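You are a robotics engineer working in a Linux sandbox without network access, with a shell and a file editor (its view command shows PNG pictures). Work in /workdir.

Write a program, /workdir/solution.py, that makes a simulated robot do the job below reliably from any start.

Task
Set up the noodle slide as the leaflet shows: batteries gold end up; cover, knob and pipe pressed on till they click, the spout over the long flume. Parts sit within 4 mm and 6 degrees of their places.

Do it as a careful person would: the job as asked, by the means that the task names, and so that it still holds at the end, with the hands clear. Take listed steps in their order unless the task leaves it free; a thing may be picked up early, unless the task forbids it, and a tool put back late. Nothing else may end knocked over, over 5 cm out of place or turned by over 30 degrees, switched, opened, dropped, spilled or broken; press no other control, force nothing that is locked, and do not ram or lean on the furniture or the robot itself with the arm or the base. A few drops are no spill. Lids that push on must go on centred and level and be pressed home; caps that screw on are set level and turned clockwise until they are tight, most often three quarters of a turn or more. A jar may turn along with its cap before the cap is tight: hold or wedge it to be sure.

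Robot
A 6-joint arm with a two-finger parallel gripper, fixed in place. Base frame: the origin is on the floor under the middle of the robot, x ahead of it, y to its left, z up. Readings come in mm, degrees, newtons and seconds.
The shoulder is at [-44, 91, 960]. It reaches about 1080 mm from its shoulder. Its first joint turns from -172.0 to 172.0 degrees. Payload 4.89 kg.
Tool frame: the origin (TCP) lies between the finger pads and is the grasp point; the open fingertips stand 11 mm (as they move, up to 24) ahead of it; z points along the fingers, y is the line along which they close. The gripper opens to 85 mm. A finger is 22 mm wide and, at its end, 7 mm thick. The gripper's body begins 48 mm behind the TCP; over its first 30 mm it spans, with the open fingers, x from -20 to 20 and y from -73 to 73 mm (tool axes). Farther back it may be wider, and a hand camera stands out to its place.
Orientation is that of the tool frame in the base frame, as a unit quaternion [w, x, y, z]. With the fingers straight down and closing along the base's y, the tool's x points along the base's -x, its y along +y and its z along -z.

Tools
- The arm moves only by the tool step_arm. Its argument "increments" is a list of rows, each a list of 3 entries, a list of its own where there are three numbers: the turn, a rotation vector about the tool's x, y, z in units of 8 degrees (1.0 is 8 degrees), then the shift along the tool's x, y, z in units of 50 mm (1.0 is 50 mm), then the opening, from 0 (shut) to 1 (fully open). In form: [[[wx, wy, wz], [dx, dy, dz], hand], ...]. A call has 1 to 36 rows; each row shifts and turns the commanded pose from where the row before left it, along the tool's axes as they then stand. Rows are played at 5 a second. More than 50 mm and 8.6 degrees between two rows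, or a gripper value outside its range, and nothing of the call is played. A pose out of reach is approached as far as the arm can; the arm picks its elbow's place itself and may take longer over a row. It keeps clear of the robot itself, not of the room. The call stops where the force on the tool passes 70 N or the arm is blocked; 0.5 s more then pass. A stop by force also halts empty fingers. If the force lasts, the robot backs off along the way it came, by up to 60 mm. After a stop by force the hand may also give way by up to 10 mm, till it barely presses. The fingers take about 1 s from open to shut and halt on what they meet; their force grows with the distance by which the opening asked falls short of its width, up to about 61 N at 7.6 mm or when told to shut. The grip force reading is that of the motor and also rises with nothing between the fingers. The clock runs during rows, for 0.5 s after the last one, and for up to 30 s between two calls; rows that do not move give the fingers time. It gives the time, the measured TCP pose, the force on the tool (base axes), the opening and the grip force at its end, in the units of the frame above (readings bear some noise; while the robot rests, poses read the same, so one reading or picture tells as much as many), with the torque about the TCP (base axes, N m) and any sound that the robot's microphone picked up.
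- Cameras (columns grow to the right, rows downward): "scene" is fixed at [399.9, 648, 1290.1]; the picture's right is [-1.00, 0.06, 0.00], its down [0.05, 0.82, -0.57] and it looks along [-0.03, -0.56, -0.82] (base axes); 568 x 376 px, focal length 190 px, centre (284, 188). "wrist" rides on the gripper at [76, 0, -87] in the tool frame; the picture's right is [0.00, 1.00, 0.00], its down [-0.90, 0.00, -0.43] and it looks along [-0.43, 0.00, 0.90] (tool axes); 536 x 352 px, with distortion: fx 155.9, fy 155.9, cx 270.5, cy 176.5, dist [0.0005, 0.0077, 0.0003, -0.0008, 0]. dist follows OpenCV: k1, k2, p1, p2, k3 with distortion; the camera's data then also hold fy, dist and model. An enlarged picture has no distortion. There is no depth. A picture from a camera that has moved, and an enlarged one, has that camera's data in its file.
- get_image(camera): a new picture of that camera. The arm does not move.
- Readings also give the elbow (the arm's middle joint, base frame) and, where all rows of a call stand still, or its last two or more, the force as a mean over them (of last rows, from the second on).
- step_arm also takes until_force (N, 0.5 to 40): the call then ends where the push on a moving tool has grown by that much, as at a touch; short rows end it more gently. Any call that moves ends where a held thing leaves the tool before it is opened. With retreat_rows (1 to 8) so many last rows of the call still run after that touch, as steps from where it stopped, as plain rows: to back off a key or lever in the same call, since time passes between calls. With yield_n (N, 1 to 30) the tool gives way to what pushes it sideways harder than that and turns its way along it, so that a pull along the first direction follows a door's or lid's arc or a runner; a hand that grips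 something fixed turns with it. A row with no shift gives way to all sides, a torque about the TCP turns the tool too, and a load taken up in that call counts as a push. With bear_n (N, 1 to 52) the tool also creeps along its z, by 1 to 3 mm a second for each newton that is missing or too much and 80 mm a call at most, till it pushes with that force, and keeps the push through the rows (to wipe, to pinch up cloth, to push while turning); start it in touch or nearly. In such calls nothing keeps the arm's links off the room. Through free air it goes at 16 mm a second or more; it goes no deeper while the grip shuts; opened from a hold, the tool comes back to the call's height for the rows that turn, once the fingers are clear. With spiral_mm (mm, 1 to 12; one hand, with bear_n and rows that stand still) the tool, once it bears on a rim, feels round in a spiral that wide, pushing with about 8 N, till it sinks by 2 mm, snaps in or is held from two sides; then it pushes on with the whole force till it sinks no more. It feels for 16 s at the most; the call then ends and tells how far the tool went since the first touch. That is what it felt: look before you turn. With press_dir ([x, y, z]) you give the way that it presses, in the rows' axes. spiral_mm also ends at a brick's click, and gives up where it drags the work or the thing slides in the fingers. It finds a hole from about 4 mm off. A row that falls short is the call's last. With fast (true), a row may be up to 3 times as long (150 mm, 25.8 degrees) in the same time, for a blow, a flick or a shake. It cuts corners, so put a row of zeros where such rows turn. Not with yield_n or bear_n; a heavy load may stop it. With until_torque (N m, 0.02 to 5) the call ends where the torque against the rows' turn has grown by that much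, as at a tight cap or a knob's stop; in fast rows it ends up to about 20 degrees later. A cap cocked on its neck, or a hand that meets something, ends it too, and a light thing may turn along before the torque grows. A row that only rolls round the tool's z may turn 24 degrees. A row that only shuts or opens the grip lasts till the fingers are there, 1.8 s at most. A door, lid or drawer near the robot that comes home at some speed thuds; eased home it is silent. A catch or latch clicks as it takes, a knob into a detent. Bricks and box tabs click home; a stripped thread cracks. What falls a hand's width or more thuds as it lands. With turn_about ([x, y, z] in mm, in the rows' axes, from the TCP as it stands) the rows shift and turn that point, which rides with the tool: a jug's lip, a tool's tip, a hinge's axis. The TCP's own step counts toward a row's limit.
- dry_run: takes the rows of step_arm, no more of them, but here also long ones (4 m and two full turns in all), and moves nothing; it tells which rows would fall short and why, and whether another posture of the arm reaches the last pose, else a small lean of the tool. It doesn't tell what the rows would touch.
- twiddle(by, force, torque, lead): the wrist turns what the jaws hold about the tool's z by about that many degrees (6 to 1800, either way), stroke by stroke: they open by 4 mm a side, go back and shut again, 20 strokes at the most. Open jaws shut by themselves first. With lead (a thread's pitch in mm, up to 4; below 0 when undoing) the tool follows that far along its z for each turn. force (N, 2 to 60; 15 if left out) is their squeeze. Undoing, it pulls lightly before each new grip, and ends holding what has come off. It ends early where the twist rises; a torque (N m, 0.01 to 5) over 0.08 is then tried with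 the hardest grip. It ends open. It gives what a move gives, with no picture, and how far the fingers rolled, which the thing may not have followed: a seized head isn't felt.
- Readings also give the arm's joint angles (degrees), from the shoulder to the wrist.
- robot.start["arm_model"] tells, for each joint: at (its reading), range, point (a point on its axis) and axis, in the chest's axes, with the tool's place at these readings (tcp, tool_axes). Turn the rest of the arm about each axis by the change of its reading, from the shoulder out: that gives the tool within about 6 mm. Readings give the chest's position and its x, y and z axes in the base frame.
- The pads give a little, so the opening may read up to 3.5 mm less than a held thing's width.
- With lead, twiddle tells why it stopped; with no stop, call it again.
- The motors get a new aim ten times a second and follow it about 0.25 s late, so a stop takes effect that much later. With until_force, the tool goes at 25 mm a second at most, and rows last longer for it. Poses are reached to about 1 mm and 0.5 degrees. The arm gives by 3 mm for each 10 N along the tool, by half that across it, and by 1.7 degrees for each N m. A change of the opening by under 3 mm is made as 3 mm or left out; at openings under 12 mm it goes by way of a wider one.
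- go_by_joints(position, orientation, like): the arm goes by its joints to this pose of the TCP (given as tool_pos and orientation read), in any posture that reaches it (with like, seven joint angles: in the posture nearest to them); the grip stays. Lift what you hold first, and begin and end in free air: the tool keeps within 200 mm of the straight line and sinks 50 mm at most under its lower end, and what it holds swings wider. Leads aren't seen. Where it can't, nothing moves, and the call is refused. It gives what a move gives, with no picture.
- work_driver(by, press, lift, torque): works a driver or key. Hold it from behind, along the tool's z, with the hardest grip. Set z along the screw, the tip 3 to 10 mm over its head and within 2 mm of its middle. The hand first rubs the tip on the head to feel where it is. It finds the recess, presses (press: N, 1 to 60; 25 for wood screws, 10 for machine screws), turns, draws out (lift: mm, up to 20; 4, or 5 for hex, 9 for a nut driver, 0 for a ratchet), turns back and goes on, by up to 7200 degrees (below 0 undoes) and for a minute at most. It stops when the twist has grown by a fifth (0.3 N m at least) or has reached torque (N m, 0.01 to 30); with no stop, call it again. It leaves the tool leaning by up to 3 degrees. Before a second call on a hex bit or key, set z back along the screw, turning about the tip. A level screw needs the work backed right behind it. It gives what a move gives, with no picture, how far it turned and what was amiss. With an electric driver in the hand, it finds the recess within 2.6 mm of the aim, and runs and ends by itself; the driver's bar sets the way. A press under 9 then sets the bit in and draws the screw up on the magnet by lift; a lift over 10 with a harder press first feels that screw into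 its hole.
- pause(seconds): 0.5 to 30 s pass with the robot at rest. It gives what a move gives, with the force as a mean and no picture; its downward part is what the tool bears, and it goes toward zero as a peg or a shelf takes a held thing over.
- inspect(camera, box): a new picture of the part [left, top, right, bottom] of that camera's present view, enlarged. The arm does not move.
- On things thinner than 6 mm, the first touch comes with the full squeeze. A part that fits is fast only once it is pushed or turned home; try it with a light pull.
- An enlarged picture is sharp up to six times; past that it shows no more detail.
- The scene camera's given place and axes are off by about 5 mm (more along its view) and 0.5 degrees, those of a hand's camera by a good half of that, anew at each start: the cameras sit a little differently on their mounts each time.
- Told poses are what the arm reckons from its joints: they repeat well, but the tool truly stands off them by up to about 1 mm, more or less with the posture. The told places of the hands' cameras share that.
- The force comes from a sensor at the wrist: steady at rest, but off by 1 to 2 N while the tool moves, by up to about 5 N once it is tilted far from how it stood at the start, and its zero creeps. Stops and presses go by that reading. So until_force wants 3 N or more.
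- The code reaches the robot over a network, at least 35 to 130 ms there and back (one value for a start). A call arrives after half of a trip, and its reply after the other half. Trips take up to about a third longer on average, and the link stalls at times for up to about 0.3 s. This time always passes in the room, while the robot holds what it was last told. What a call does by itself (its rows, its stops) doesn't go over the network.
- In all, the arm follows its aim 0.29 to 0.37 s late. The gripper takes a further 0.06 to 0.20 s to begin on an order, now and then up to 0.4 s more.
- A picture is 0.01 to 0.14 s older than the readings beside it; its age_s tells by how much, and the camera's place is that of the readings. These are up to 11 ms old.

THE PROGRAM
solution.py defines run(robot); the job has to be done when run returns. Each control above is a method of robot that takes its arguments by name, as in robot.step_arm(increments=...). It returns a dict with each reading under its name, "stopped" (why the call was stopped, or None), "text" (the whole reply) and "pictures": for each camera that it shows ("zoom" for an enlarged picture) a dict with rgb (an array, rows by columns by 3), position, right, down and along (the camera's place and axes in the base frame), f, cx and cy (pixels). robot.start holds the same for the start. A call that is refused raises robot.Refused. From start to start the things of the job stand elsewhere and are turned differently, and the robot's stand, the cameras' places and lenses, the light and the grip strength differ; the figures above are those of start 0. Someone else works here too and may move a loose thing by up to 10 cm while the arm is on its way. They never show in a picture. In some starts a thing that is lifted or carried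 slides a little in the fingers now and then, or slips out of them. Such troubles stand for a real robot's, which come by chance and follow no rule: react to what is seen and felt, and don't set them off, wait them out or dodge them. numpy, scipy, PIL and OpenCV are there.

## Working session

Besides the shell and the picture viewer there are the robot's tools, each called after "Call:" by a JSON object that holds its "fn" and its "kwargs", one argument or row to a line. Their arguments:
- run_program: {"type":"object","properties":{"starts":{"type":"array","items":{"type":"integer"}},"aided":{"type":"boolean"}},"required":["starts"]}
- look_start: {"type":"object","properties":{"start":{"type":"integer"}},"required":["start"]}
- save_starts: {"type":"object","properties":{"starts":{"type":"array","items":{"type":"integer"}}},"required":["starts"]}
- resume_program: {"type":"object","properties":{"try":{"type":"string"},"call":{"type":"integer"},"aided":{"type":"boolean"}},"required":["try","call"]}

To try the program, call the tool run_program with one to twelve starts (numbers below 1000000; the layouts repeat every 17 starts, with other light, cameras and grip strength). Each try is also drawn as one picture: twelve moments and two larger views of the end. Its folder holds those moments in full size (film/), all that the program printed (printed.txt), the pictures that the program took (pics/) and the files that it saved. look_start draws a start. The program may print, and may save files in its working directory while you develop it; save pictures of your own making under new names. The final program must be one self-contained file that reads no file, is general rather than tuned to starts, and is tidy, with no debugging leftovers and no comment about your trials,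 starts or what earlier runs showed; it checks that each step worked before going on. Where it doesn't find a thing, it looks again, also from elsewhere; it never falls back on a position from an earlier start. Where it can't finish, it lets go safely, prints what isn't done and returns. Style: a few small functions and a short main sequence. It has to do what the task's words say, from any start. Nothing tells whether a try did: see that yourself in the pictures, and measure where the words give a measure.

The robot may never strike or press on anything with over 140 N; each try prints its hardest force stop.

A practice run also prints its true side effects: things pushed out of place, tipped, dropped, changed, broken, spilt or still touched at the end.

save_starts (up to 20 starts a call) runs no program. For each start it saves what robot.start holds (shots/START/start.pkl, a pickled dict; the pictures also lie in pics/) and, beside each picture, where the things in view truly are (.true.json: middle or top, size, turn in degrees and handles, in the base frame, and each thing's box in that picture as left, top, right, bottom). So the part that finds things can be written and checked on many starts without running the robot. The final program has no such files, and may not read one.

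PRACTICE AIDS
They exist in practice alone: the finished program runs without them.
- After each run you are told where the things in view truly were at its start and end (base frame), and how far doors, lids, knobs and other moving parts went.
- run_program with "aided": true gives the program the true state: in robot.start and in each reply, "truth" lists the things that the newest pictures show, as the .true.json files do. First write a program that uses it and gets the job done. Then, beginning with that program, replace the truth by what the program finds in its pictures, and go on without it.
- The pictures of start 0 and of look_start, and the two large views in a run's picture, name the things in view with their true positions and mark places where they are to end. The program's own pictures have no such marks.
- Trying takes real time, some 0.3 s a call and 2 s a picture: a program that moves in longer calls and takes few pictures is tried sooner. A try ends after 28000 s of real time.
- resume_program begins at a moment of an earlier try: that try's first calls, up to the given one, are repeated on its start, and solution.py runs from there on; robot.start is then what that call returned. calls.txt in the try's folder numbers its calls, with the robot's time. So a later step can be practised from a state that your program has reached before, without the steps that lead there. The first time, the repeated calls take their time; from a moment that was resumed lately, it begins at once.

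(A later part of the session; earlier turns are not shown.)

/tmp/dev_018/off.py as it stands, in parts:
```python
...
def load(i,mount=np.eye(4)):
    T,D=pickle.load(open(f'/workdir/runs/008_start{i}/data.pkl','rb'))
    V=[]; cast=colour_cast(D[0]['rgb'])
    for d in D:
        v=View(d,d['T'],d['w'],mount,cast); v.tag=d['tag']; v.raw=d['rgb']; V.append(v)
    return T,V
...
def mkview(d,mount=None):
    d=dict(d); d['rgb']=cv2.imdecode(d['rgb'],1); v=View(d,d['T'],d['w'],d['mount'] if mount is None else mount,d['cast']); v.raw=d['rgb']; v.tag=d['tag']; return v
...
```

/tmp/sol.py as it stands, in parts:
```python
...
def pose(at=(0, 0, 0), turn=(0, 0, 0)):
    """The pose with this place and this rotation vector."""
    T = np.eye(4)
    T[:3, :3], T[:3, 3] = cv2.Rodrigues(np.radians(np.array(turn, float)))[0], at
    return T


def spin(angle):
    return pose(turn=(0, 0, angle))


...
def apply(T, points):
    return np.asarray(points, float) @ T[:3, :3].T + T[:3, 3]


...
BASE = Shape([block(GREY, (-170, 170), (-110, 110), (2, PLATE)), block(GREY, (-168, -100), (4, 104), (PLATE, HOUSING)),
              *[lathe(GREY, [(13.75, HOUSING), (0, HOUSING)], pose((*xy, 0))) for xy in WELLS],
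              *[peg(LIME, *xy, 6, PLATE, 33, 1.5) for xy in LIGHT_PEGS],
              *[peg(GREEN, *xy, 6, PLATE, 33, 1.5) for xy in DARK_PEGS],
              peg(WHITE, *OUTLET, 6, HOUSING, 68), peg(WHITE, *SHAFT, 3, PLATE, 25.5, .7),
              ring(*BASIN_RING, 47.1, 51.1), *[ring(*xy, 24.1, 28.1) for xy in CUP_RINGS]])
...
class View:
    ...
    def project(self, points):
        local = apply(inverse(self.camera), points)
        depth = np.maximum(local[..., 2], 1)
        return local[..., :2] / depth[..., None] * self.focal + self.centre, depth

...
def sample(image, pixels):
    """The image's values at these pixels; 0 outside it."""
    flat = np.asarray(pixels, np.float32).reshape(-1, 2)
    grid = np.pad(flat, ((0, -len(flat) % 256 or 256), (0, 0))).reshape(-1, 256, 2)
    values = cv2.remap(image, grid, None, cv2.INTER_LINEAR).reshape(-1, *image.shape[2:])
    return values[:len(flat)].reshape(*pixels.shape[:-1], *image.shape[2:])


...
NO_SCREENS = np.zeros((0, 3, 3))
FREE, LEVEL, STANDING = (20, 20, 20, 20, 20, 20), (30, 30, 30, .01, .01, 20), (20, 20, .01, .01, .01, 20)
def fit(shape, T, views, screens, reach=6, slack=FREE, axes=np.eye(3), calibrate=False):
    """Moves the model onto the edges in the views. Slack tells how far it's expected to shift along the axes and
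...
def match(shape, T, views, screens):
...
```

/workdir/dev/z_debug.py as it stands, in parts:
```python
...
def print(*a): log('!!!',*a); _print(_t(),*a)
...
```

View /workdir/v.png

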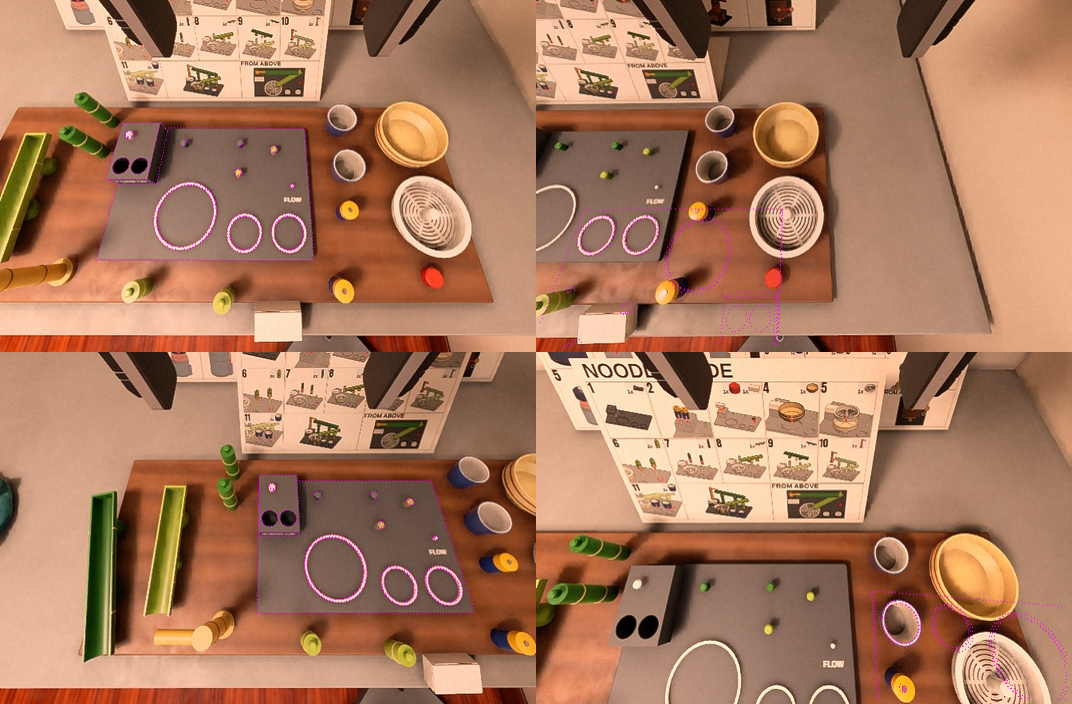

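```bash
cd /workdir/dev && export OMP_NUM_THREADS=1 && cat > /tmp/a.py <<'E'
exec(open('/workdir/dev/off.py').read())
import os
out={}
for d in sorted(glob.glob('/workdir/runs/0*')):
    n=d.split('/')[-1]
    if n[:3]<'013' or not os.path.exists(d+'/views.pkl'): continue
    s=int(n.split('start')[-1].split('_')[0])
    if s in out: continue
    D=pickle.load(open(d+'/views.pkl','rb')); out[s]=(n,D[0],D[9]['state'][0] if len(D)>9 else pose((578,299,748))@spin(-90))
pickle.dump(out,open('/tmp/first.pkl','wb'))
R=[]
for s,(n,d,base) in out.items():
    v=mkview(d); T=fit(BASE,base,[v],NO_SCREENS,8,LEVEL)
    pts=apply(T,[(x,y,16) for x in range(-90,160,10) for y in range(0,100,10)]); c=np.median(sample(v.rgb,v.project(pts)[0]),0)
    R.append((s,*(c/c.mean()),c.mean(),*d['cast'],match(BASE,T,[v],NO_SCREENS).share))
R=np.array(R); R=R[np.argsort(R[:,1]-R[:,3])]
print(len(R)); print(R[[0,1,2,3,4,5,len(R)//2,-7,-6,-5,-4,-3,-2,-1]].round(2))
ok=R[:,0]!=93; q=R[ok,1:4]/R[ok,5:8]; print('plate/cast',np.percentile(q,[0,10,50,90,100],axis=0).round(3)); print('bright',np.percentile(R[:,4],[0,10,50,90,100])); print('share',np.sort(R[:,8])[:8].round(2))
E
python3 /tmp/a.py; ls /workdir/shots 2>/dev/null | tr '\n' ' '
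```

```text
79
[[ 98.     0.85   1.02   1.13 130.02   0.91   1.02   1.06   0.88]
 [ 78.     0.89   1.     1.11 123.58   0.96   1.     1.04   0.96]
 [ 88.     0.91   1.01   1.07 115.36   0.97   1.01   1.02   0.95]
 [ 43.     0.92   1.03   1.06 148.84   0.97   1.02   1.     0.97]
 [ 85.     0.93   1.     1.07 134.67   0.99   1.     1.01   0.95]
 [ 84.     0.93   1.01   1.06 122.2    0.99   1.01   1.     0.96]
 [ 56.     0.99   1.02   0.99 108.26   1.03   1.02   0.95   0.99]
 [ 55.     1.03   1.03   0.94 122.56   1.06   1.03   0.91   0.99]
 [ 65.     1.05   1.     0.95 125.39   1.06   1.     0.94   0.97]
 [ 52.     1.05   1.     0.95 114.92   1.07   1.     0.92   0.96]
 [ 66.     1.05   1.02   0.93  91.69   1.06   1.01   0.93   0.95]
 [ 68.     1.06   1.01   0.93 125.6    1.09   1.01   0.9    0.94]
 [ 71.     1.07   0.99   0.94 118.22   1.08   0.99   0.93   0.96]
 [ 93.     1.23   0.96   0.81 103.25   1.     1.     1.     0.  ]]
plate/cast [[0.928 0.995 1.006]
 [0.947 0.997 1.021]
 [0.966 1.001 1.037]
 [0.981 1.005 1.056]
 [0.994 1.008 1.068]]
bright [ 87.06182861 105.61472626 117.75020599 135.97420959 154.26741028]
share [0.   0.88 0.91 0.93 0.93 0.93 0.93 0.94]
0 1 10 11 12 13 14 15 16 2 3 4 5 6 7 8 9 
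```

Call:
{"fn": "save_starts", "kwargs": {
  "starts": [93,1001,1002,1003,1004,1005,1006,1007,1008,1009,1010,1011,1012,1013,1014,1015,1016,1017,1018,1019]
}}

```text
shots/93: start.pkl, pics/000_scene.true.json, pics/000_wrist.true.json
shots/1001: start.pkl, pics/000_scene.true.json, pics/000_wrist.true.json
shots/1002: start.pkl, pics/000_scene.true.json, pics/000_wrist.true.json
shots/1003: start.pkl, pics/000_scene.true.json, pics/000_wrist.true.json
shots/1004: start.pkl, pics/000_scene.true.json, pics/000_wrist.true.json
shots/1005: start.pkl, pics/000_scene.true.json, pics/000_wrist.true.json
shots/1006: start.pkl, pics/000_scene.true.json, pics/000_wrist.true.json
shots/1007: start.pkl, pics/000_scene.true.json, pics/000_wrist.true.json
shots/1008: start.pkl, pics/000_scene.true.json, pics/000_wrist.true.json
shots/1009: start.pkl, pics/000_scene.true.json, pics/000_wrist.true.json
shots/1010: start.pkl, pics/000_scene.true.json, pics/000_wrist.true.json
shots/1011: start.pkl, pics/000_scene.true.json, pics/000_wrist.true.json
shots/1012: start.pkl, pics/000_scene.true.json, pics/000_wrist.true.json
shots/1013: start.pkl, pics/000_scene.true.json, pics/000_wrist.true.json
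shots/1014: start.pkl, pics/000_scene.true.json, pics/000_wrist.true.json
shots/1015: start.pkl, pics/000_scene.true.json, pics/000_wrist.true.json
shots/1016: start.pkl, pics/000_scene.true.json, pics/000_wrist.true.json
shots/1017: start.pkl, pics/000_scene.true.json, pics/000_wrist.true.json
shots/1018: start.pkl, pics/000_scene.true.json, pics/000_wrist.true.json
shots/1019: start.pkl, pics/000_scene.true.json, pics/000_wrist.true.json
```

Call:
{"fn": "save_starts", "kwargs": {
  "starts": [1020,1021,1022,1023,1024,1025,1026,1027,1028,1029,1030,1031,1032,1033,1034,1035,1036,1037,1038,1039]
}}

```text
shots/1020: start.pkl, pics/000_scene.true.json, pics/000_wrist.true.json
shots/1021: start.pkl, pics/000_scene.true.json, pics/000_wrist.true.json
shots/1022: start.pkl, pics/000_scene.true.json, pics/000_wrist.true.json
shots/1023: start.pkl, pics/000_scene.true.json, pics/000_wrist.true.json
shots/1024: start.pkl, pics/000_scene.true.json, pics/000_wrist.true.json
shots/1025: start.pkl, pics/000_scene.true.json, pics/000_wrist.true.json
shots/1026: start.pkl, pics/000_scene.true.json, pics/000_wrist.true.json
shots/1027: start.pkl, pics/000_scene.true.json, pics/000_wrist.true.json
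shots/1028: start.pkl, pics/000_scene.true.json, pics/000_wrist.true.json
shots/1029: start.pkl, pics/000_scene.true.json, pics/000_wrist.true.json
shots/1030: start.pkl, pics/000_scene.true.json, pics/000_wrist.true.json
shots/1031: start.pkl, pics/000_scene.true.json, pics/000_wrist.true.json
shots/1032: start.pkl, pics/000_scene.true.json, pics/000_wrist.true.json
shots/1033: start.pkl, pics/000_scene.true.json, pics/000_wrist.true.json
shots/1034: start.pkl, pics/000_scene.true.json, pics/000_wrist.true.json
shots/1035: start.pkl, pics/000_scene.true.json, pics/000_wrist.true.json
shots/1036: start.pkl, pics/000_scene.true.json, pics/000_wrist.true.json
shots/1037: start.pkl, pics/000_scene.true.json, pics/000_wrist.true.json
shots/1038: start.pkl, pics/000_scene.true.json, pics/000_wrist.true.json
shots/1039: start.pkl, pics/000_scene.true.json, pics/000_wrist.true.json
```

Call:
{"fn": "save_starts", "kwargs": {
  "starts": [1040,1041,1042,1043,1044,1045,1046,1047,1048,1049,1050,1051,1052,1053,1054,1055,1056,1057,1058,1059]
}}

```text
shots/1040: start.pkl, pics/000_scene.true.json, pics/000_wrist.true.json
shots/1041: start.pkl, pics/000_scene.true.json, pics/000_wrist.true.json
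shots/1042: start.pkl, pics/000_scene.true.json, pics/000_wrist.true.json
shots/1043: start.pkl, pics/000_scene.true.json, pics/000_wrist.true.json
shots/1044: start.pkl, pics/000_scene.true.json, pics/000_wrist.true.json
shots/1045: start.pkl, pics/000_scene.true.json, pics/000_wrist.true.json
shots/1046: start.pkl, pics/000_scene.true.json, pics/000_wrist.true.json
shots/1047: start.pkl, pics/000_scene.true.json, pics/000_wrist.true.json
shots/1048: start.pkl, pics/000_scene.true.json, pics/000_wrist.true.json
shots/1049: start.pkl, pics/000_scene.true.json, pics/000_wrist.true.json
shots/1050: start.pkl, pics/000_scene.true.json, pics/000_wrist.true.json
shots/1051: start.pkl, pics/000_scene.true.json, pics/000_wrist.true.json
shots/1052: start.pkl, pics/000_scene.true.json, pics/000_wrist.true.json
shots/1053: start.pkl, pics/000_scene.true.json, pics/000_wrist.true.json
shots/1054: start.pkl, pics/000_scene.true.json, pics/000_wrist.true.json
shots/1055: start.pkl, pics/000_scene.true.json, pics/000_wrist.true.json
shots/1056: start.pkl, pics/000_scene.true.json, pics/000_wrist.true.json
shots/1057: start.pkl, pics/000_scene.true.json, pics/000_wrist.true.json
shots/1058: start.pkl, pics/000_scene.true.json, pics/000_wrist.true.json
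shots/1059: start.pkl, pics/000_scene.true.json, pics/000_wrist.true.json
```

Call:
{"fn": "save_starts", "kwargs": {
  "starts": [1060,1061,1062,1063,1064,1065,1066,1067,1068,1069,1070,1071,1072,1073,1074,1075,1076,1077,1078,1079]
}}

```text
shots/1060: start.pkl, pics/000_scene.true.json, pics/000_wrist.true.json
shots/1061: start.pkl, pics/000_scene.true.json, pics/000_wrist.true.json
shots/1062: start.pkl, pics/000_scene.true.json, pics/000_wrist.true.json
shots/1063: start.pkl, pics/000_scene.true.json, pics/000_wrist.true.json
shots/1064: start.pkl, pics/000_scene.true.json, pics/000_wrist.true.json
shots/1065: start.pkl, pics/000_scene.true.json, pics/000_wrist.true.json
shots/1066: start.pkl, pics/000_scene.true.json, pics/000_wrist.true.json
shots/1067: start.pkl, pics/000_scene.true.json, pics/000_wrist.true.json
shots/1068: start.pkl, pics/000_scene.true.json, pics/000_wrist.true.json
shots/1069: start.pkl, pics/000_scene.true.json, pics/000_wrist.true.json
shots/1070: start.pkl, pics/000_scene.true.json, pics/000_wrist.true.json
shots/1071: start.pkl, pics/000_scene.true.json, pics/000_wrist.true.json
shots/1072: start.pkl, pics/000_scene.true.json, pics/000_wrist.true.json
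shots/1073: start.pkl, pics/000_scene.true.json, pics/000_wrist.true.json
shots/1074: start.pkl, pics/000_scene.true.json, pics/000_wrist.true.json
shots/1075: start.pkl, pics/000_scene.true.json, pics/000_wrist.true.json
shots/1076: start.pkl, pics/000_scene.true.json, pics/000_wrist.true.json
shots/1077: start.pkl, pics/000_scene.true.json, pics/000_wrist.true.json
shots/1078: start.pkl, pics/000_scene.true.json, pics/000_wrist.true.json
shots/1079: start.pkl, pics/000_scene.true.json, pics/000_wrist.true.json
```

Call:
{"fn": "save_starts", "kwargs": {
  "starts": [1080,1081,1082,1083,1084,1085,1086,1087,1088,1089,1090,1091,1092,1093,1094,1095,1096,1097,1098,1099]
}}

```text
shots/1080: start.pkl, pics/000_scene.true.json, pics/000_wrist.true.json
shots/1081: start.pkl, pics/000_scene.true.json, pics/000_wrist.true.json
shots/1082: start.pkl, pics/000_scene.true.json, pics/000_wrist.true.json
shots/1083: start.pkl, pics/000_scene.true.json, pics/000_wrist.true.json
shots/1084: start.pkl, pics/000_scene.true.json, pics/000_wrist.true.json
shots/1085: start.pkl, pics/000_scene.true.json, pics/000_wrist.true.json
shots/1086: start.pkl, pics/000_scene.true.json, pics/000_wrist.true.json
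shots/1087: start.pkl, pics/000_scene.true.json, pics/000_wrist.true.json
shots/1088: start.pkl, pics/000_scene.true.json, pics/000_wrist.true.json
shots/1089: start.pkl, pics/000_scene.true.json, pics/000_wrist.true.json
shots/1090: start.pkl, pics/000_scene.true.json, pics/000_wrist.true.json
shots/1091: start.pkl, pics/000_scene.true.json, pics/000_wrist.true.json
shots/1092: start.pkl, pics/000_scene.true.json, pics/000_wrist.true.json
shots/1093: start.pkl, pics/000_scene.true.json, pics/000_wrist.true.json
shots/1094: start.pkl, pics/000_scene.true.json, pics/000_wrist.true.json
shots/1095: start.pkl, pics/000_scene.true.json, pics/000_wrist.true.json
shots/1096: start.pkl, pics/000_scene.true.json, pics/000_wrist.true.json
shots/1097: start.pkl, pics/000_scene.true.json, pics/000_wrist.true.json
shots/1098: start.pkl, pics/000_scene.true.json, pics/000_wrist.true.json
shots/1099: start.pkl, pics/000_scene.true.json, pics/000_wrist.true.json
```

Call:
{"fn": "save_starts", "kwargs": {
  "starts": [1100,1101,1102,1103,1104,1105,1106,1107,1108,1109,1110,1111,1112,1113,1114,1115,1116,1117,1118,1119]
}}

```text
shots/1100: start.pkl, pics/000_scene.true.json, pics/000_wrist.true.json
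shots/1101: start.pkl, pics/000_scene.true.json, pics/000_wrist.true.json
shots/1102: start.pkl, pics/000_scene.true.json, pics/000_wrist.true.json
shots/1103: start.pkl, pics/000_scene.true.json, pics/000_wrist.true.json
shots/1104: start.pkl, pics/000_scene.true.json, pics/000_wrist.true.json
shots/1105: start.pkl, pics/000_scene.true.json, pics/000_wrist.true.json
shots/1106: start.pkl, pics/000_scene.true.json, pics/000_wrist.true.json
shots/1107: start.pkl, pics/000_scene.true.json, pics/000_wrist.true.json
shots/1108: start.pkl, pics/000_scene.true.json, pics/000_wrist.true.json
shots/1109: start.pkl, pics/000_scene.true.json, pics/000_wrist.true.json
shots/1110: start.pkl, pics/000_scene.true.json, pics/000_wrist.true.json
shots/1111: start.pkl, pics/000_scene.true.json, pics/000_wrist.true.json
shots/1112: start.pkl, pics/000_scene.true.json, pics/000_wrist.true.json
shots/1113: start.pkl, pics/000_scene.true.json, pics/000_wrist.true.json
shots/1114: start.pkl, pics/000_scene.true.json, pics/000_wrist.true.json
shots/1115: start.pkl, pics/000_scene.true.json, pics/000_wrist.true.json
shots/1116: start.pkl, pics/000_scene.true.json, pics/000_wrist.true.json
shots/1117: start.pkl, pics/000_scene.true.json, pics/000_wrist.true.json
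shots/1118: start.pkl, pics/000_scene.true.json, pics/000_wrist.true.json
shots/1119: start.pkl, pics/000_scene.true.json, pics/000_wrist.true.json
```

Call:
{"fn": "save_starts", "kwargs": {
  "starts": [1120,1121,1122,1123,1124,1125,1126,1127,1128,1129,1130,1131,1132,1133,1134,1135,1136,1137,1138,1139]
}}

```text
shots/1120: start.pkl, pics/000_scene.true.json, pics/000_wrist.true.json
shots/1121: start.pkl, pics/000_scene.true.json, pics/000_wrist.true.json
shots/1122: start.pkl, pics/000_scene.true.json, pics/000_wrist.true.json
shots/1123: start.pkl, pics/000_scene.true.json, pics/000_wrist.true.json
shots/1124: start.pkl, pics/000_scene.true.json, pics/000_wrist.true.json
shots/1125: start.pkl, pics/000_scene.true.json, pics/000_wrist.true.json
shots/1126: start.pkl, pics/000_scene.true.json, pics/000_wrist.true.json
shots/1127: start.pkl, pics/000_scene.true.json, pics/000_wrist.true.json
shots/1128: start.pkl, pics/000_scene.true.json, pics/000_wrist.true.json
shots/1129: start.pkl, pics/000_scene.true.json, pics/000_wrist.true.json
shots/1130: start.pkl, pics/000_scene.true.json, pics/000_wrist.true.json
shots/1131: start.pkl, pics/000_scene.true.json, pics/000_wrist.true.json
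shots/1132: start.pkl, pics/000_scene.true.json, pics/000_wrist.true.json
shots/1133: start.pkl, pics/000_scene.true.json, pics/000_wrist.true.json
shots/1134: start.pkl, pics/000_scene.true.json, pics/000_wrist.true.json
shots/1135: start.pkl, pics/000_scene.true.json, pics/000_wrist.true.json
shots/1136: start.pkl, pics/000_scene.true.json, pics/000_wrist.true.json
shots/1137: start.pkl, pics/000_scene.true.json, pics/000_wrist.true.json
shots/1138: start.pkl, pics/000_scene.true.json, pics/000_wrist.true.json
shots/1139: start.pkl, pics/000_scene.true.json, pics/000_wrist.true.json
```

Call:
{"fn": "save_starts", "kwargs": {
  "starts": [1140,1141,1142,1143,1144,1145,1146,1147,1148,1149,1150,1151,1152,1153,1154,1155,1156,1157,1158,1159]
}}

```text
shots/1140: start.pkl, pics/000_scene.true.json, pics/000_wrist.true.json
shots/1141: start.pkl, pics/000_scene.true.json, pics/000_wrist.true.json
shots/1142: start.pkl, pics/000_scene.true.json, pics/000_wrist.true.json
shots/1143: start.pkl, pics/000_scene.true.json, pics/000_wrist.true.json
shots/1144: start.pkl, pics/000_scene.true.json, pics/000_wrist.true.json
shots/1145: start.pkl, pics/000_scene.true.json, pics/000_wrist.true.json
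shots/1146: start.pkl, pics/000_scene.true.json, pics/000_wrist.true.json
shots/1147: start.pkl, pics/000_scene.true.json, pics/000_wrist.true.json
shots/1148: start.pkl, pics/000_scene.true.json, pics/000_wrist.true.json
shots/1149: start.pkl, pics/000_scene.true.json, pics/000_wrist.true.json
shots/1150: start.pkl, pics/000_scene.true.json, pics/000_wrist.true.json
shots/1151: start.pkl, pics/000_scene.true.json, pics/000_wrist.true.json
shots/1152: start.pkl, pics/000_scene.true.json, pics/000_wrist.true.json
shots/1153: start.pkl, pics/000_scene.true.json, pics/000_wrist.true.json
shots/1154: start.pkl, pics/000_scene.true.json, pics/000_wrist.true.json
shots/1155: start.pkl, pics/000_scene.true.json, pics/000_wrist.true.json
shots/1156: start.pkl, pics/000_scene.true.json, pics/000_wrist.true.json
shots/1157: start.pkl, pics/000_scene.true.json, pics/000_wrist.true.json
shots/1158: start.pkl, pics/000_scene.true.json, pics/000_wrist.true.json
shots/1159: start.pkl, pics/000_scene.true.json, pics/000_wrist.true.json
```

```bash
cd /workdir; ls; wc -l dev/p*.py; cat dev/p4_vision.py
```

```text
__pycache__
dev
layouts.txt
m0.png
m1.png
pics
runs
shots
solution.py
start0
v.png
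v2.png
   97 dev/p1_space.py
  255 dev/p2_shapes.py
   92 dev/p3_arm.py
  251 dev/p4_vision.py
  144 dev/p5_search.py
  211 dev/p6_robot.py
  251 dev/p7_look.py
  449 dev/p8_job.py
   19 dev/plan_pic.py
 1769 total


# ---------------------------------------------------------------- pictures

def ramp(x, zero, one):
    return np.clip((x - zero) / (one - zero), 0, 1)


def colour_chances(rgb, cast):
    """For each pixel, how well it suits each colour, from 0 to 1. Glare may hide gold or lime."""
    clipped = ramp(rgb.max(2), 235, 255)
    hue, sat, value = cv2.split(cv2.cvtColor(rgb / 255 / cast ** (1 - clipped[..., None]), cv2.COLOR_RGB2HSV))

    def hued(low, high, soft, pale):
        off = abs(wrapped(hue - (low + high) / 2)) - (high - low) / 2
        return ramp(off, soft, 0) * ramp(sat, pale, pale + .12) * ramp(value, .03, .08)

    plain, glare = ramp(sat, .32, .2), ramp(value, .76, .88) * ramp(sat, .3, .2) * .5
    gold = hued(43 - 7 * ramp(sat, .3, .5), 56 + 5 * clipped, 5, .1)
    lime = hued(63 - 4 * clipped, 82, 6, .12)
    white, blue = plain * ramp(value, .2, .55), hued(215, 260, 20, .14)
    return np.stack([plain, white, hued(-10, 9, 4, .28), np.maximum(gold, glare), np.maximum(lime, glare * .6),
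                     hued(90, 130, 10, .15), blue, np.maximum(blue, white), hued(14, 30, 6, .1)])


def colour_cast(rgb):
    """The tint of the picture's grey and white things."""
    pixels = rgb.reshape(-1, 3).astype(np.float32)
    top = pixels.max(1)
    plain = pixels[(pixels.min(1) > .75 * top) & (top > 80) & (top < 245)]
    return np.median(plain / plain.mean(1, keepdims=True), 0) if len(plain) > 1000 else np.ones(3, np.float32)


class View:
    """An enlarged picture of the hand's camera, with the hand as it stood."""

    def __init__(self, picture, tool, opening, mount, cast):
        self.rgb = cv2.GaussianBlur(picture["rgb"].astype(np.float32), (0, 0), .7)
        self.colours = colour_chances(self.rgb, cast)
        self.focal, self.centre = picture["f"], np.array([picture["cx"], picture["cy"]]) - .5
        self.size = np.array(self.rgb.shape[1::-1])
        axes = np.array([picture["right"], picture["down"], picture["along"]]).T
        self.told = pose(picture["position"], Rotation.from_matrix(axes).as_rotvec(degrees=True))
        self.camera = self.told @ mount
        self.tool = tool
        fingers = Shape([block(GREY, *box.T) for box in finger_boxes(opening)])
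        self.fingers = apply(tool, fingers.corners)[fingers.faces]
        self.free = np.ones(self.rgb.shape[:2], np.float32)
        for box in box_corners(finger_boxes(opening)):
            cv2.fillConvexPoly(self.free, cv2.convexHull(self.project(apply(tool, box))[0].astype(np.int32)), 0)

    def project(self, points):
        local = apply(inverse(self.camera), points)
        depth = np.maximum(local[..., 2], 1)
        return local[..., :2] / depth[..., None] * self.focal + self.centre, depth

    def shows(self, pixels, margin=0):
        return ((pixels >= margin) & (pixels <= self.size - 1 - margin)).all(-1)

    def scale(self, point):
        """Pixels to a mm at this point."""
        return self.focal / self.project(point)[1]

    def on_plane(self, image, corner, counts, grain):
        """An image of this view as it falls on a plane; rows run along the corner's x and columns along its y."""
        lens = np.array([[self.focal, 0, self.centre[0]], [0, self.focal, self.centre[1]], [0, 0, 1]])
        warp = lens @ (inverse(self.camera) @ corner)[:3, [1, 0, 3]] * (grain, grain, 1)
        return cv2.warpPerspective(image, warp, (counts[1], counts[0]), flags=cv2.INTER_LINEAR | cv2.WARP_INVERSE_MAP)


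def sample(image, pixels):
    """The image's values at these pixels; 0 outside it."""
    flat = np.asarray(pixels, np.float32).reshape(-1, 2)
    grid = np.pad(flat, ((0, -len(flat) % 256 or 256), (0, 0))).reshape(-1, 256, 2)
    values = cv2.remap(image, grid, None, cv2.INTER_LINEAR).reshape(-1, *image.shape[2:])
    return values[:len(flat)].reshape(*pixels.shape[:-1], *image.shape[2:])


# ---------------------------------------------------------------- fitting a model to the edges in pictures

def cross2(a, b):
    return a[..., 0] * b[..., 1] - a[..., 1] * b[..., 0]


def hidden(view, points, triangles):
    """Which of the points lie behind one of the triangles."""
    if not len(points):
        return np.zeros(0, bool)
    pixels, depth = view.project(points)
    corners, away = view.project(triangles)
    area = cross2(corners[:, 1] - corners[:, 0], corners[:, 2] - corners[:, 0])
    near = (area < -.05) & (away.min(1) > 5) & (away.min(1) < depth.max())
    near &= (corners.max(1) > pixels.min(0)).all(1) & (corners.min(1) < pixels.max(0)).all(1)
    a, b = corners[near][:, [1, 2, 0]], corners[near][:, [2, 0, 1]]
    lines = np.stack([a[..., 1] - b[..., 1], b[..., 0] - a[..., 0], cross2(a, b)]) / area[near, None]
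    spots = np.c_[pixels, np.ones(len(pixels))].astype(np.float32)
    share = [spots @ lines[..., k].astype(np.float32) for k in range(3)]
    nearness = spots @ (lines / away[near]).sum(2).astype(np.float32)
    covered = np.minimum(np.minimum(share[0], share[1]), share[2]) >= 0
    return (covered & (nearness > 1 / np.maximum(depth[:, None] - .8, .1))).any(1)


@dataclass
class Outline:
    """Points on the lines that a model shows in a view."""
    points: np.ndarray
    normals: np.ndarray
    colours: np.ndarray
    is_border: np.ndarray
    spacing: float


def outline(shape, T, view, screens, count=220):
    """The model's visible lines, with the points in the model's frame. Screens are triangles that may hide it."""
    corners = apply(T, shape.corners)
    pixels = view.project(corners)[0]
    faces = pixels[shape.faces]
    facing = cross2(faces[:, 1] - faces[:, 0], faces[:, 2] - faces[:, 0]) < 0
    ends, sides, crease = shape.edges
    border = (facing[sides[:, 0]] != facing[sides[:, 1]]) | (sides[:, 0] == sides[:, 1]) & facing[sides[:, 0]]
    drawn = np.flatnonzero(border | crease & facing[sides].any(1))
    inside = np.clip(pixels, 0, view.size)
    spans = length(inside[ends[drawn, 1]] - inside[ends[drawn, 0]])
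    spans = np.where(spans > 0, length(pixels[ends[drawn, 1]] - pixels[ends[drawn, 0]]), 0).clip(1e-6, 1500)
    spacing = max(3, spans.sum() / count)
    marks = np.arange(1, spans.sum(), spacing)
    which = np.searchsorted(np.cumsum(spans), marks)
    share, edge = ((np.cumsum(spans)[which] - marks) / spans[which])[:, None], drawn[which]
    points = shape.corners[ends[edge, 0]] * share + shape.corners[ends[edge, 1]] * (1 - share)
    seen = view.shows(view.project(apply(T, points))[0], 4)
    seen[seen] = ~hidden(view, apply(T, points[seen]), np.r_[corners[shape.faces], view.fingers, screens])
    points, edge = points[seen], edge[seen]
    along = pixels[ends[edge, 1]] - pixels[ends[edge, 0]]
    face = np.where(facing[sides[edge, 0]], sides[edge, 0], sides[edge, 1])
    normals = along[:, ::-1] * (1, -1) / length(along)[:, None]
    normals *= np.where(((pixels[ends[edge, 0]] - faces[face].mean(1)) * normals).sum(1) < 0, -1, 1)[:, None]
    return Outline(points, normals, shape.face_colours[face], border[edge], spacing)


def nearest_edges(view, lines, pixels, reach):
    """For each outline point: how far along its normal the picture has a fitting edge, and how sure that is."""
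    steps = np.arange(-int(reach) - 3, int(reach) + 3.1, .5)
    probes = pixels[:, None] + steps[:, None] * lines.normals[:, None]
    aside = (lines.normals[:, ::-1] * (1.5, -1.5))[:, None]
    profile = sum(sample(view.rgb, probes + k * aside) for k in (-1, 0, 1)) / 3
    slope = length(profile[:, 2:] - profile[:, :-2]) / (profile.max((1, 2))[:, None] + 60) * 230
    own = np.zeros(probes.shape[:2])
    for colour in np.unique(lines.colours):
        own[lines.colours == colour] = sample(view.colours[colour], probes[lines.colours == colour])
    before, peak, after = slope[:, 2:-4], slope[:, 3:-3], slope[:, 4:-2]
    within, beyond = own[:, :-8], own[:, 8:]
    suits = (.1 + .9 * within) * np.where(lines.is_border[:, None], 1 - .6 * beyond, .6)
    sure = ramp(peak, 1.5, 8) * (peak >= before) * (peak >= after) * view.shows(probes[:, 4:-4], 2)
    best = np.argmax(sure * suits * peak ** .25 * np.exp(-(steps[4:-4] / reach) ** 2), 1)
    row = np.arange(len(pixels))
    a, b, c = before[row, best], peak[row, best], after[row, best]
    offset = steps[4:-4][best] + np.clip((a - c) / np.minimum(a - 2 * b + c, -1e-6), -1, 1) / 4
    return offset, sure[row, best] * (.2 + .8 * ramp(within[row, best], 0, .65))


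def edge_terms(shape, T, view, lines, reach):
    """The gaps between outline and edges in mm, their weights, and how they change with the model's pose and the
    camera's. The model turns about its middle."""
    points = apply(T, lines.points)
    pixels, depth = view.project(points)
    scale = view.focal / depth
    offset, weight = nearest_edges(view, lines, pixels, max(2, reach * scale.mean()))
    across = np.c_[lines.normals, -((pixels - view.centre) * lines.normals).sum(1) / view.focal]
    pull = across @ view.camera[:3, :3].T
    by_model = np.c_[pull, np.radians(np.cross(points - apply(T, shape.middle), pull))]
    by_camera = -np.c_[across, np.radians(np.cross(apply(inverse(view.camera), points), across))]
    return offset / scale, weight, np.c_[by_model, by_camera], 1 / scale


NO_SCREENS = np.zeros((0, 3, 3))
FREE, LEVEL, STANDING = (20, 20, 20, 20, 20, 20), (30, 30, 30, .01, .01, 20), (20, 20, .01, .01, .01, 20)


def fit(shape, T, views, screens, reach=6, slack=FREE, axes=np.eye(3), calibrate=False):
    """Moves the model onto the edges in the views. Slack tells how far it's expected to shift along the axes and
    to turn about them. With calibrate, the camera's place on the hand is adjusted as well."""
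    start = T
    spread = np.r_[slack, np.array([8, 8, 8, 1, 1, 1]) * (1 if calibrate else 1e-6)]
    frames = block_diag(axes, axes, np.eye(6))
    stiffness = frames @ np.diag(spread ** -2) @ frames.T
    for turn, span in enumerate(np.geomspace(reach, .8, 4 + int(reach / 1.5))):
        if turn % 2 == 0:
            outlines = [(view, outline(shape, T, view, screens)) for view in views]
        terms = [edge_terms(shape, T, view, lines, span) for view, lines in outlines if len(lines.points)]
        if not terms:
            break
        gap, weight, change, grain = (np.concatenate(column) for column in zip(*terms))
        gone = np.r_[apply(T, shape.middle) - apply(start, shape.middle), turn_of(T @ inverse(start)), np.zeros(6)]
        step = np.zeros(12)
        for _ in range(5):
            trust = weight / (1 + ((gap - change @ step) / (.25 * span + .3 * grain)) ** 2) / (.6 + 2 * grain) ** 2
            step = np.linalg.solve(change.T @ (change * trust[:, None]) + stiffness,
                                   change.T @ (trust * gap) - stiffness @ gone)
        T = shifted(turned(T, step[3:6], apply(T, shape.middle)), step[:3])
        for view in views if calibrate else ():
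            view.camera = view.camera @ pose(step[6:9], step[9:])
    return T


@dataclass
class Match:
    """How well a model suits the views at a pose: the length of its visible lines and the share of them that lies on
    edges, its visible area and the share of that which has the right colour."""
    pose: np.ndarray
    lines: float
    on_edges: float
    area: float
    in_colour: float

    @property
    def worth(self):
        return self.lines * (self.on_edges - .4) + self.area * (self.in_colour - .6) / 8

    @property
    def share(self):
        return self.on_edges * ramp(self.in_colour, .2, .62)


def colour_terms(shape, T, view, screens):
    """The model's visible area, and how much of that has the right colour."""
    middles, areas, colours = shape.patches
    points = apply(T, middles)
    toward = view.camera[:3, 3] - points
    seen = (areas @ T[:3, :3].T * toward).sum(1) / length(toward)
    pixels = view.project(points)[0]
    shown = (seen > 0) & view.shows(pixels)
    shown[shown] = ~hidden(view, points[shown], np.r_[apply(T, shape.corners)[shape.faces], view.fingers, screens])
    column, row = pixels[shown].round().astype(int).T
    return seen[shown].sum(), seen[shown] @ view.colours[colours[shown], row, column]


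def match(shape, T, views, screens):
    sums = np.full(4, 1e-6)
    for view in views:
        lines = outline(shape, T, view, screens)
        if len(lines.points):
            gap, weight, _, grain = edge_terms(shape, T, view, lines, 1)
            spans = lines.spacing * grain * np.where(lines.is_border, 1, .35)
            found = spans @ (weight * ramp(abs(gap), .5 + 1.6 * grain, .3 + .7 * grain))
            sums += spans.sum(), found, *colour_terms(shape, T, view, screens)
    count = max(len(views), 1)
    return Match(T, sums[0] / count, sums[1] / (sums[0] + 1), sums[2] / count, sums[3] / (sums[2] + 1))


def fitted(shape, T, views, screens, *options):
    return match(shape, fit(shape, T, views, screens, *options), views, screens)
```

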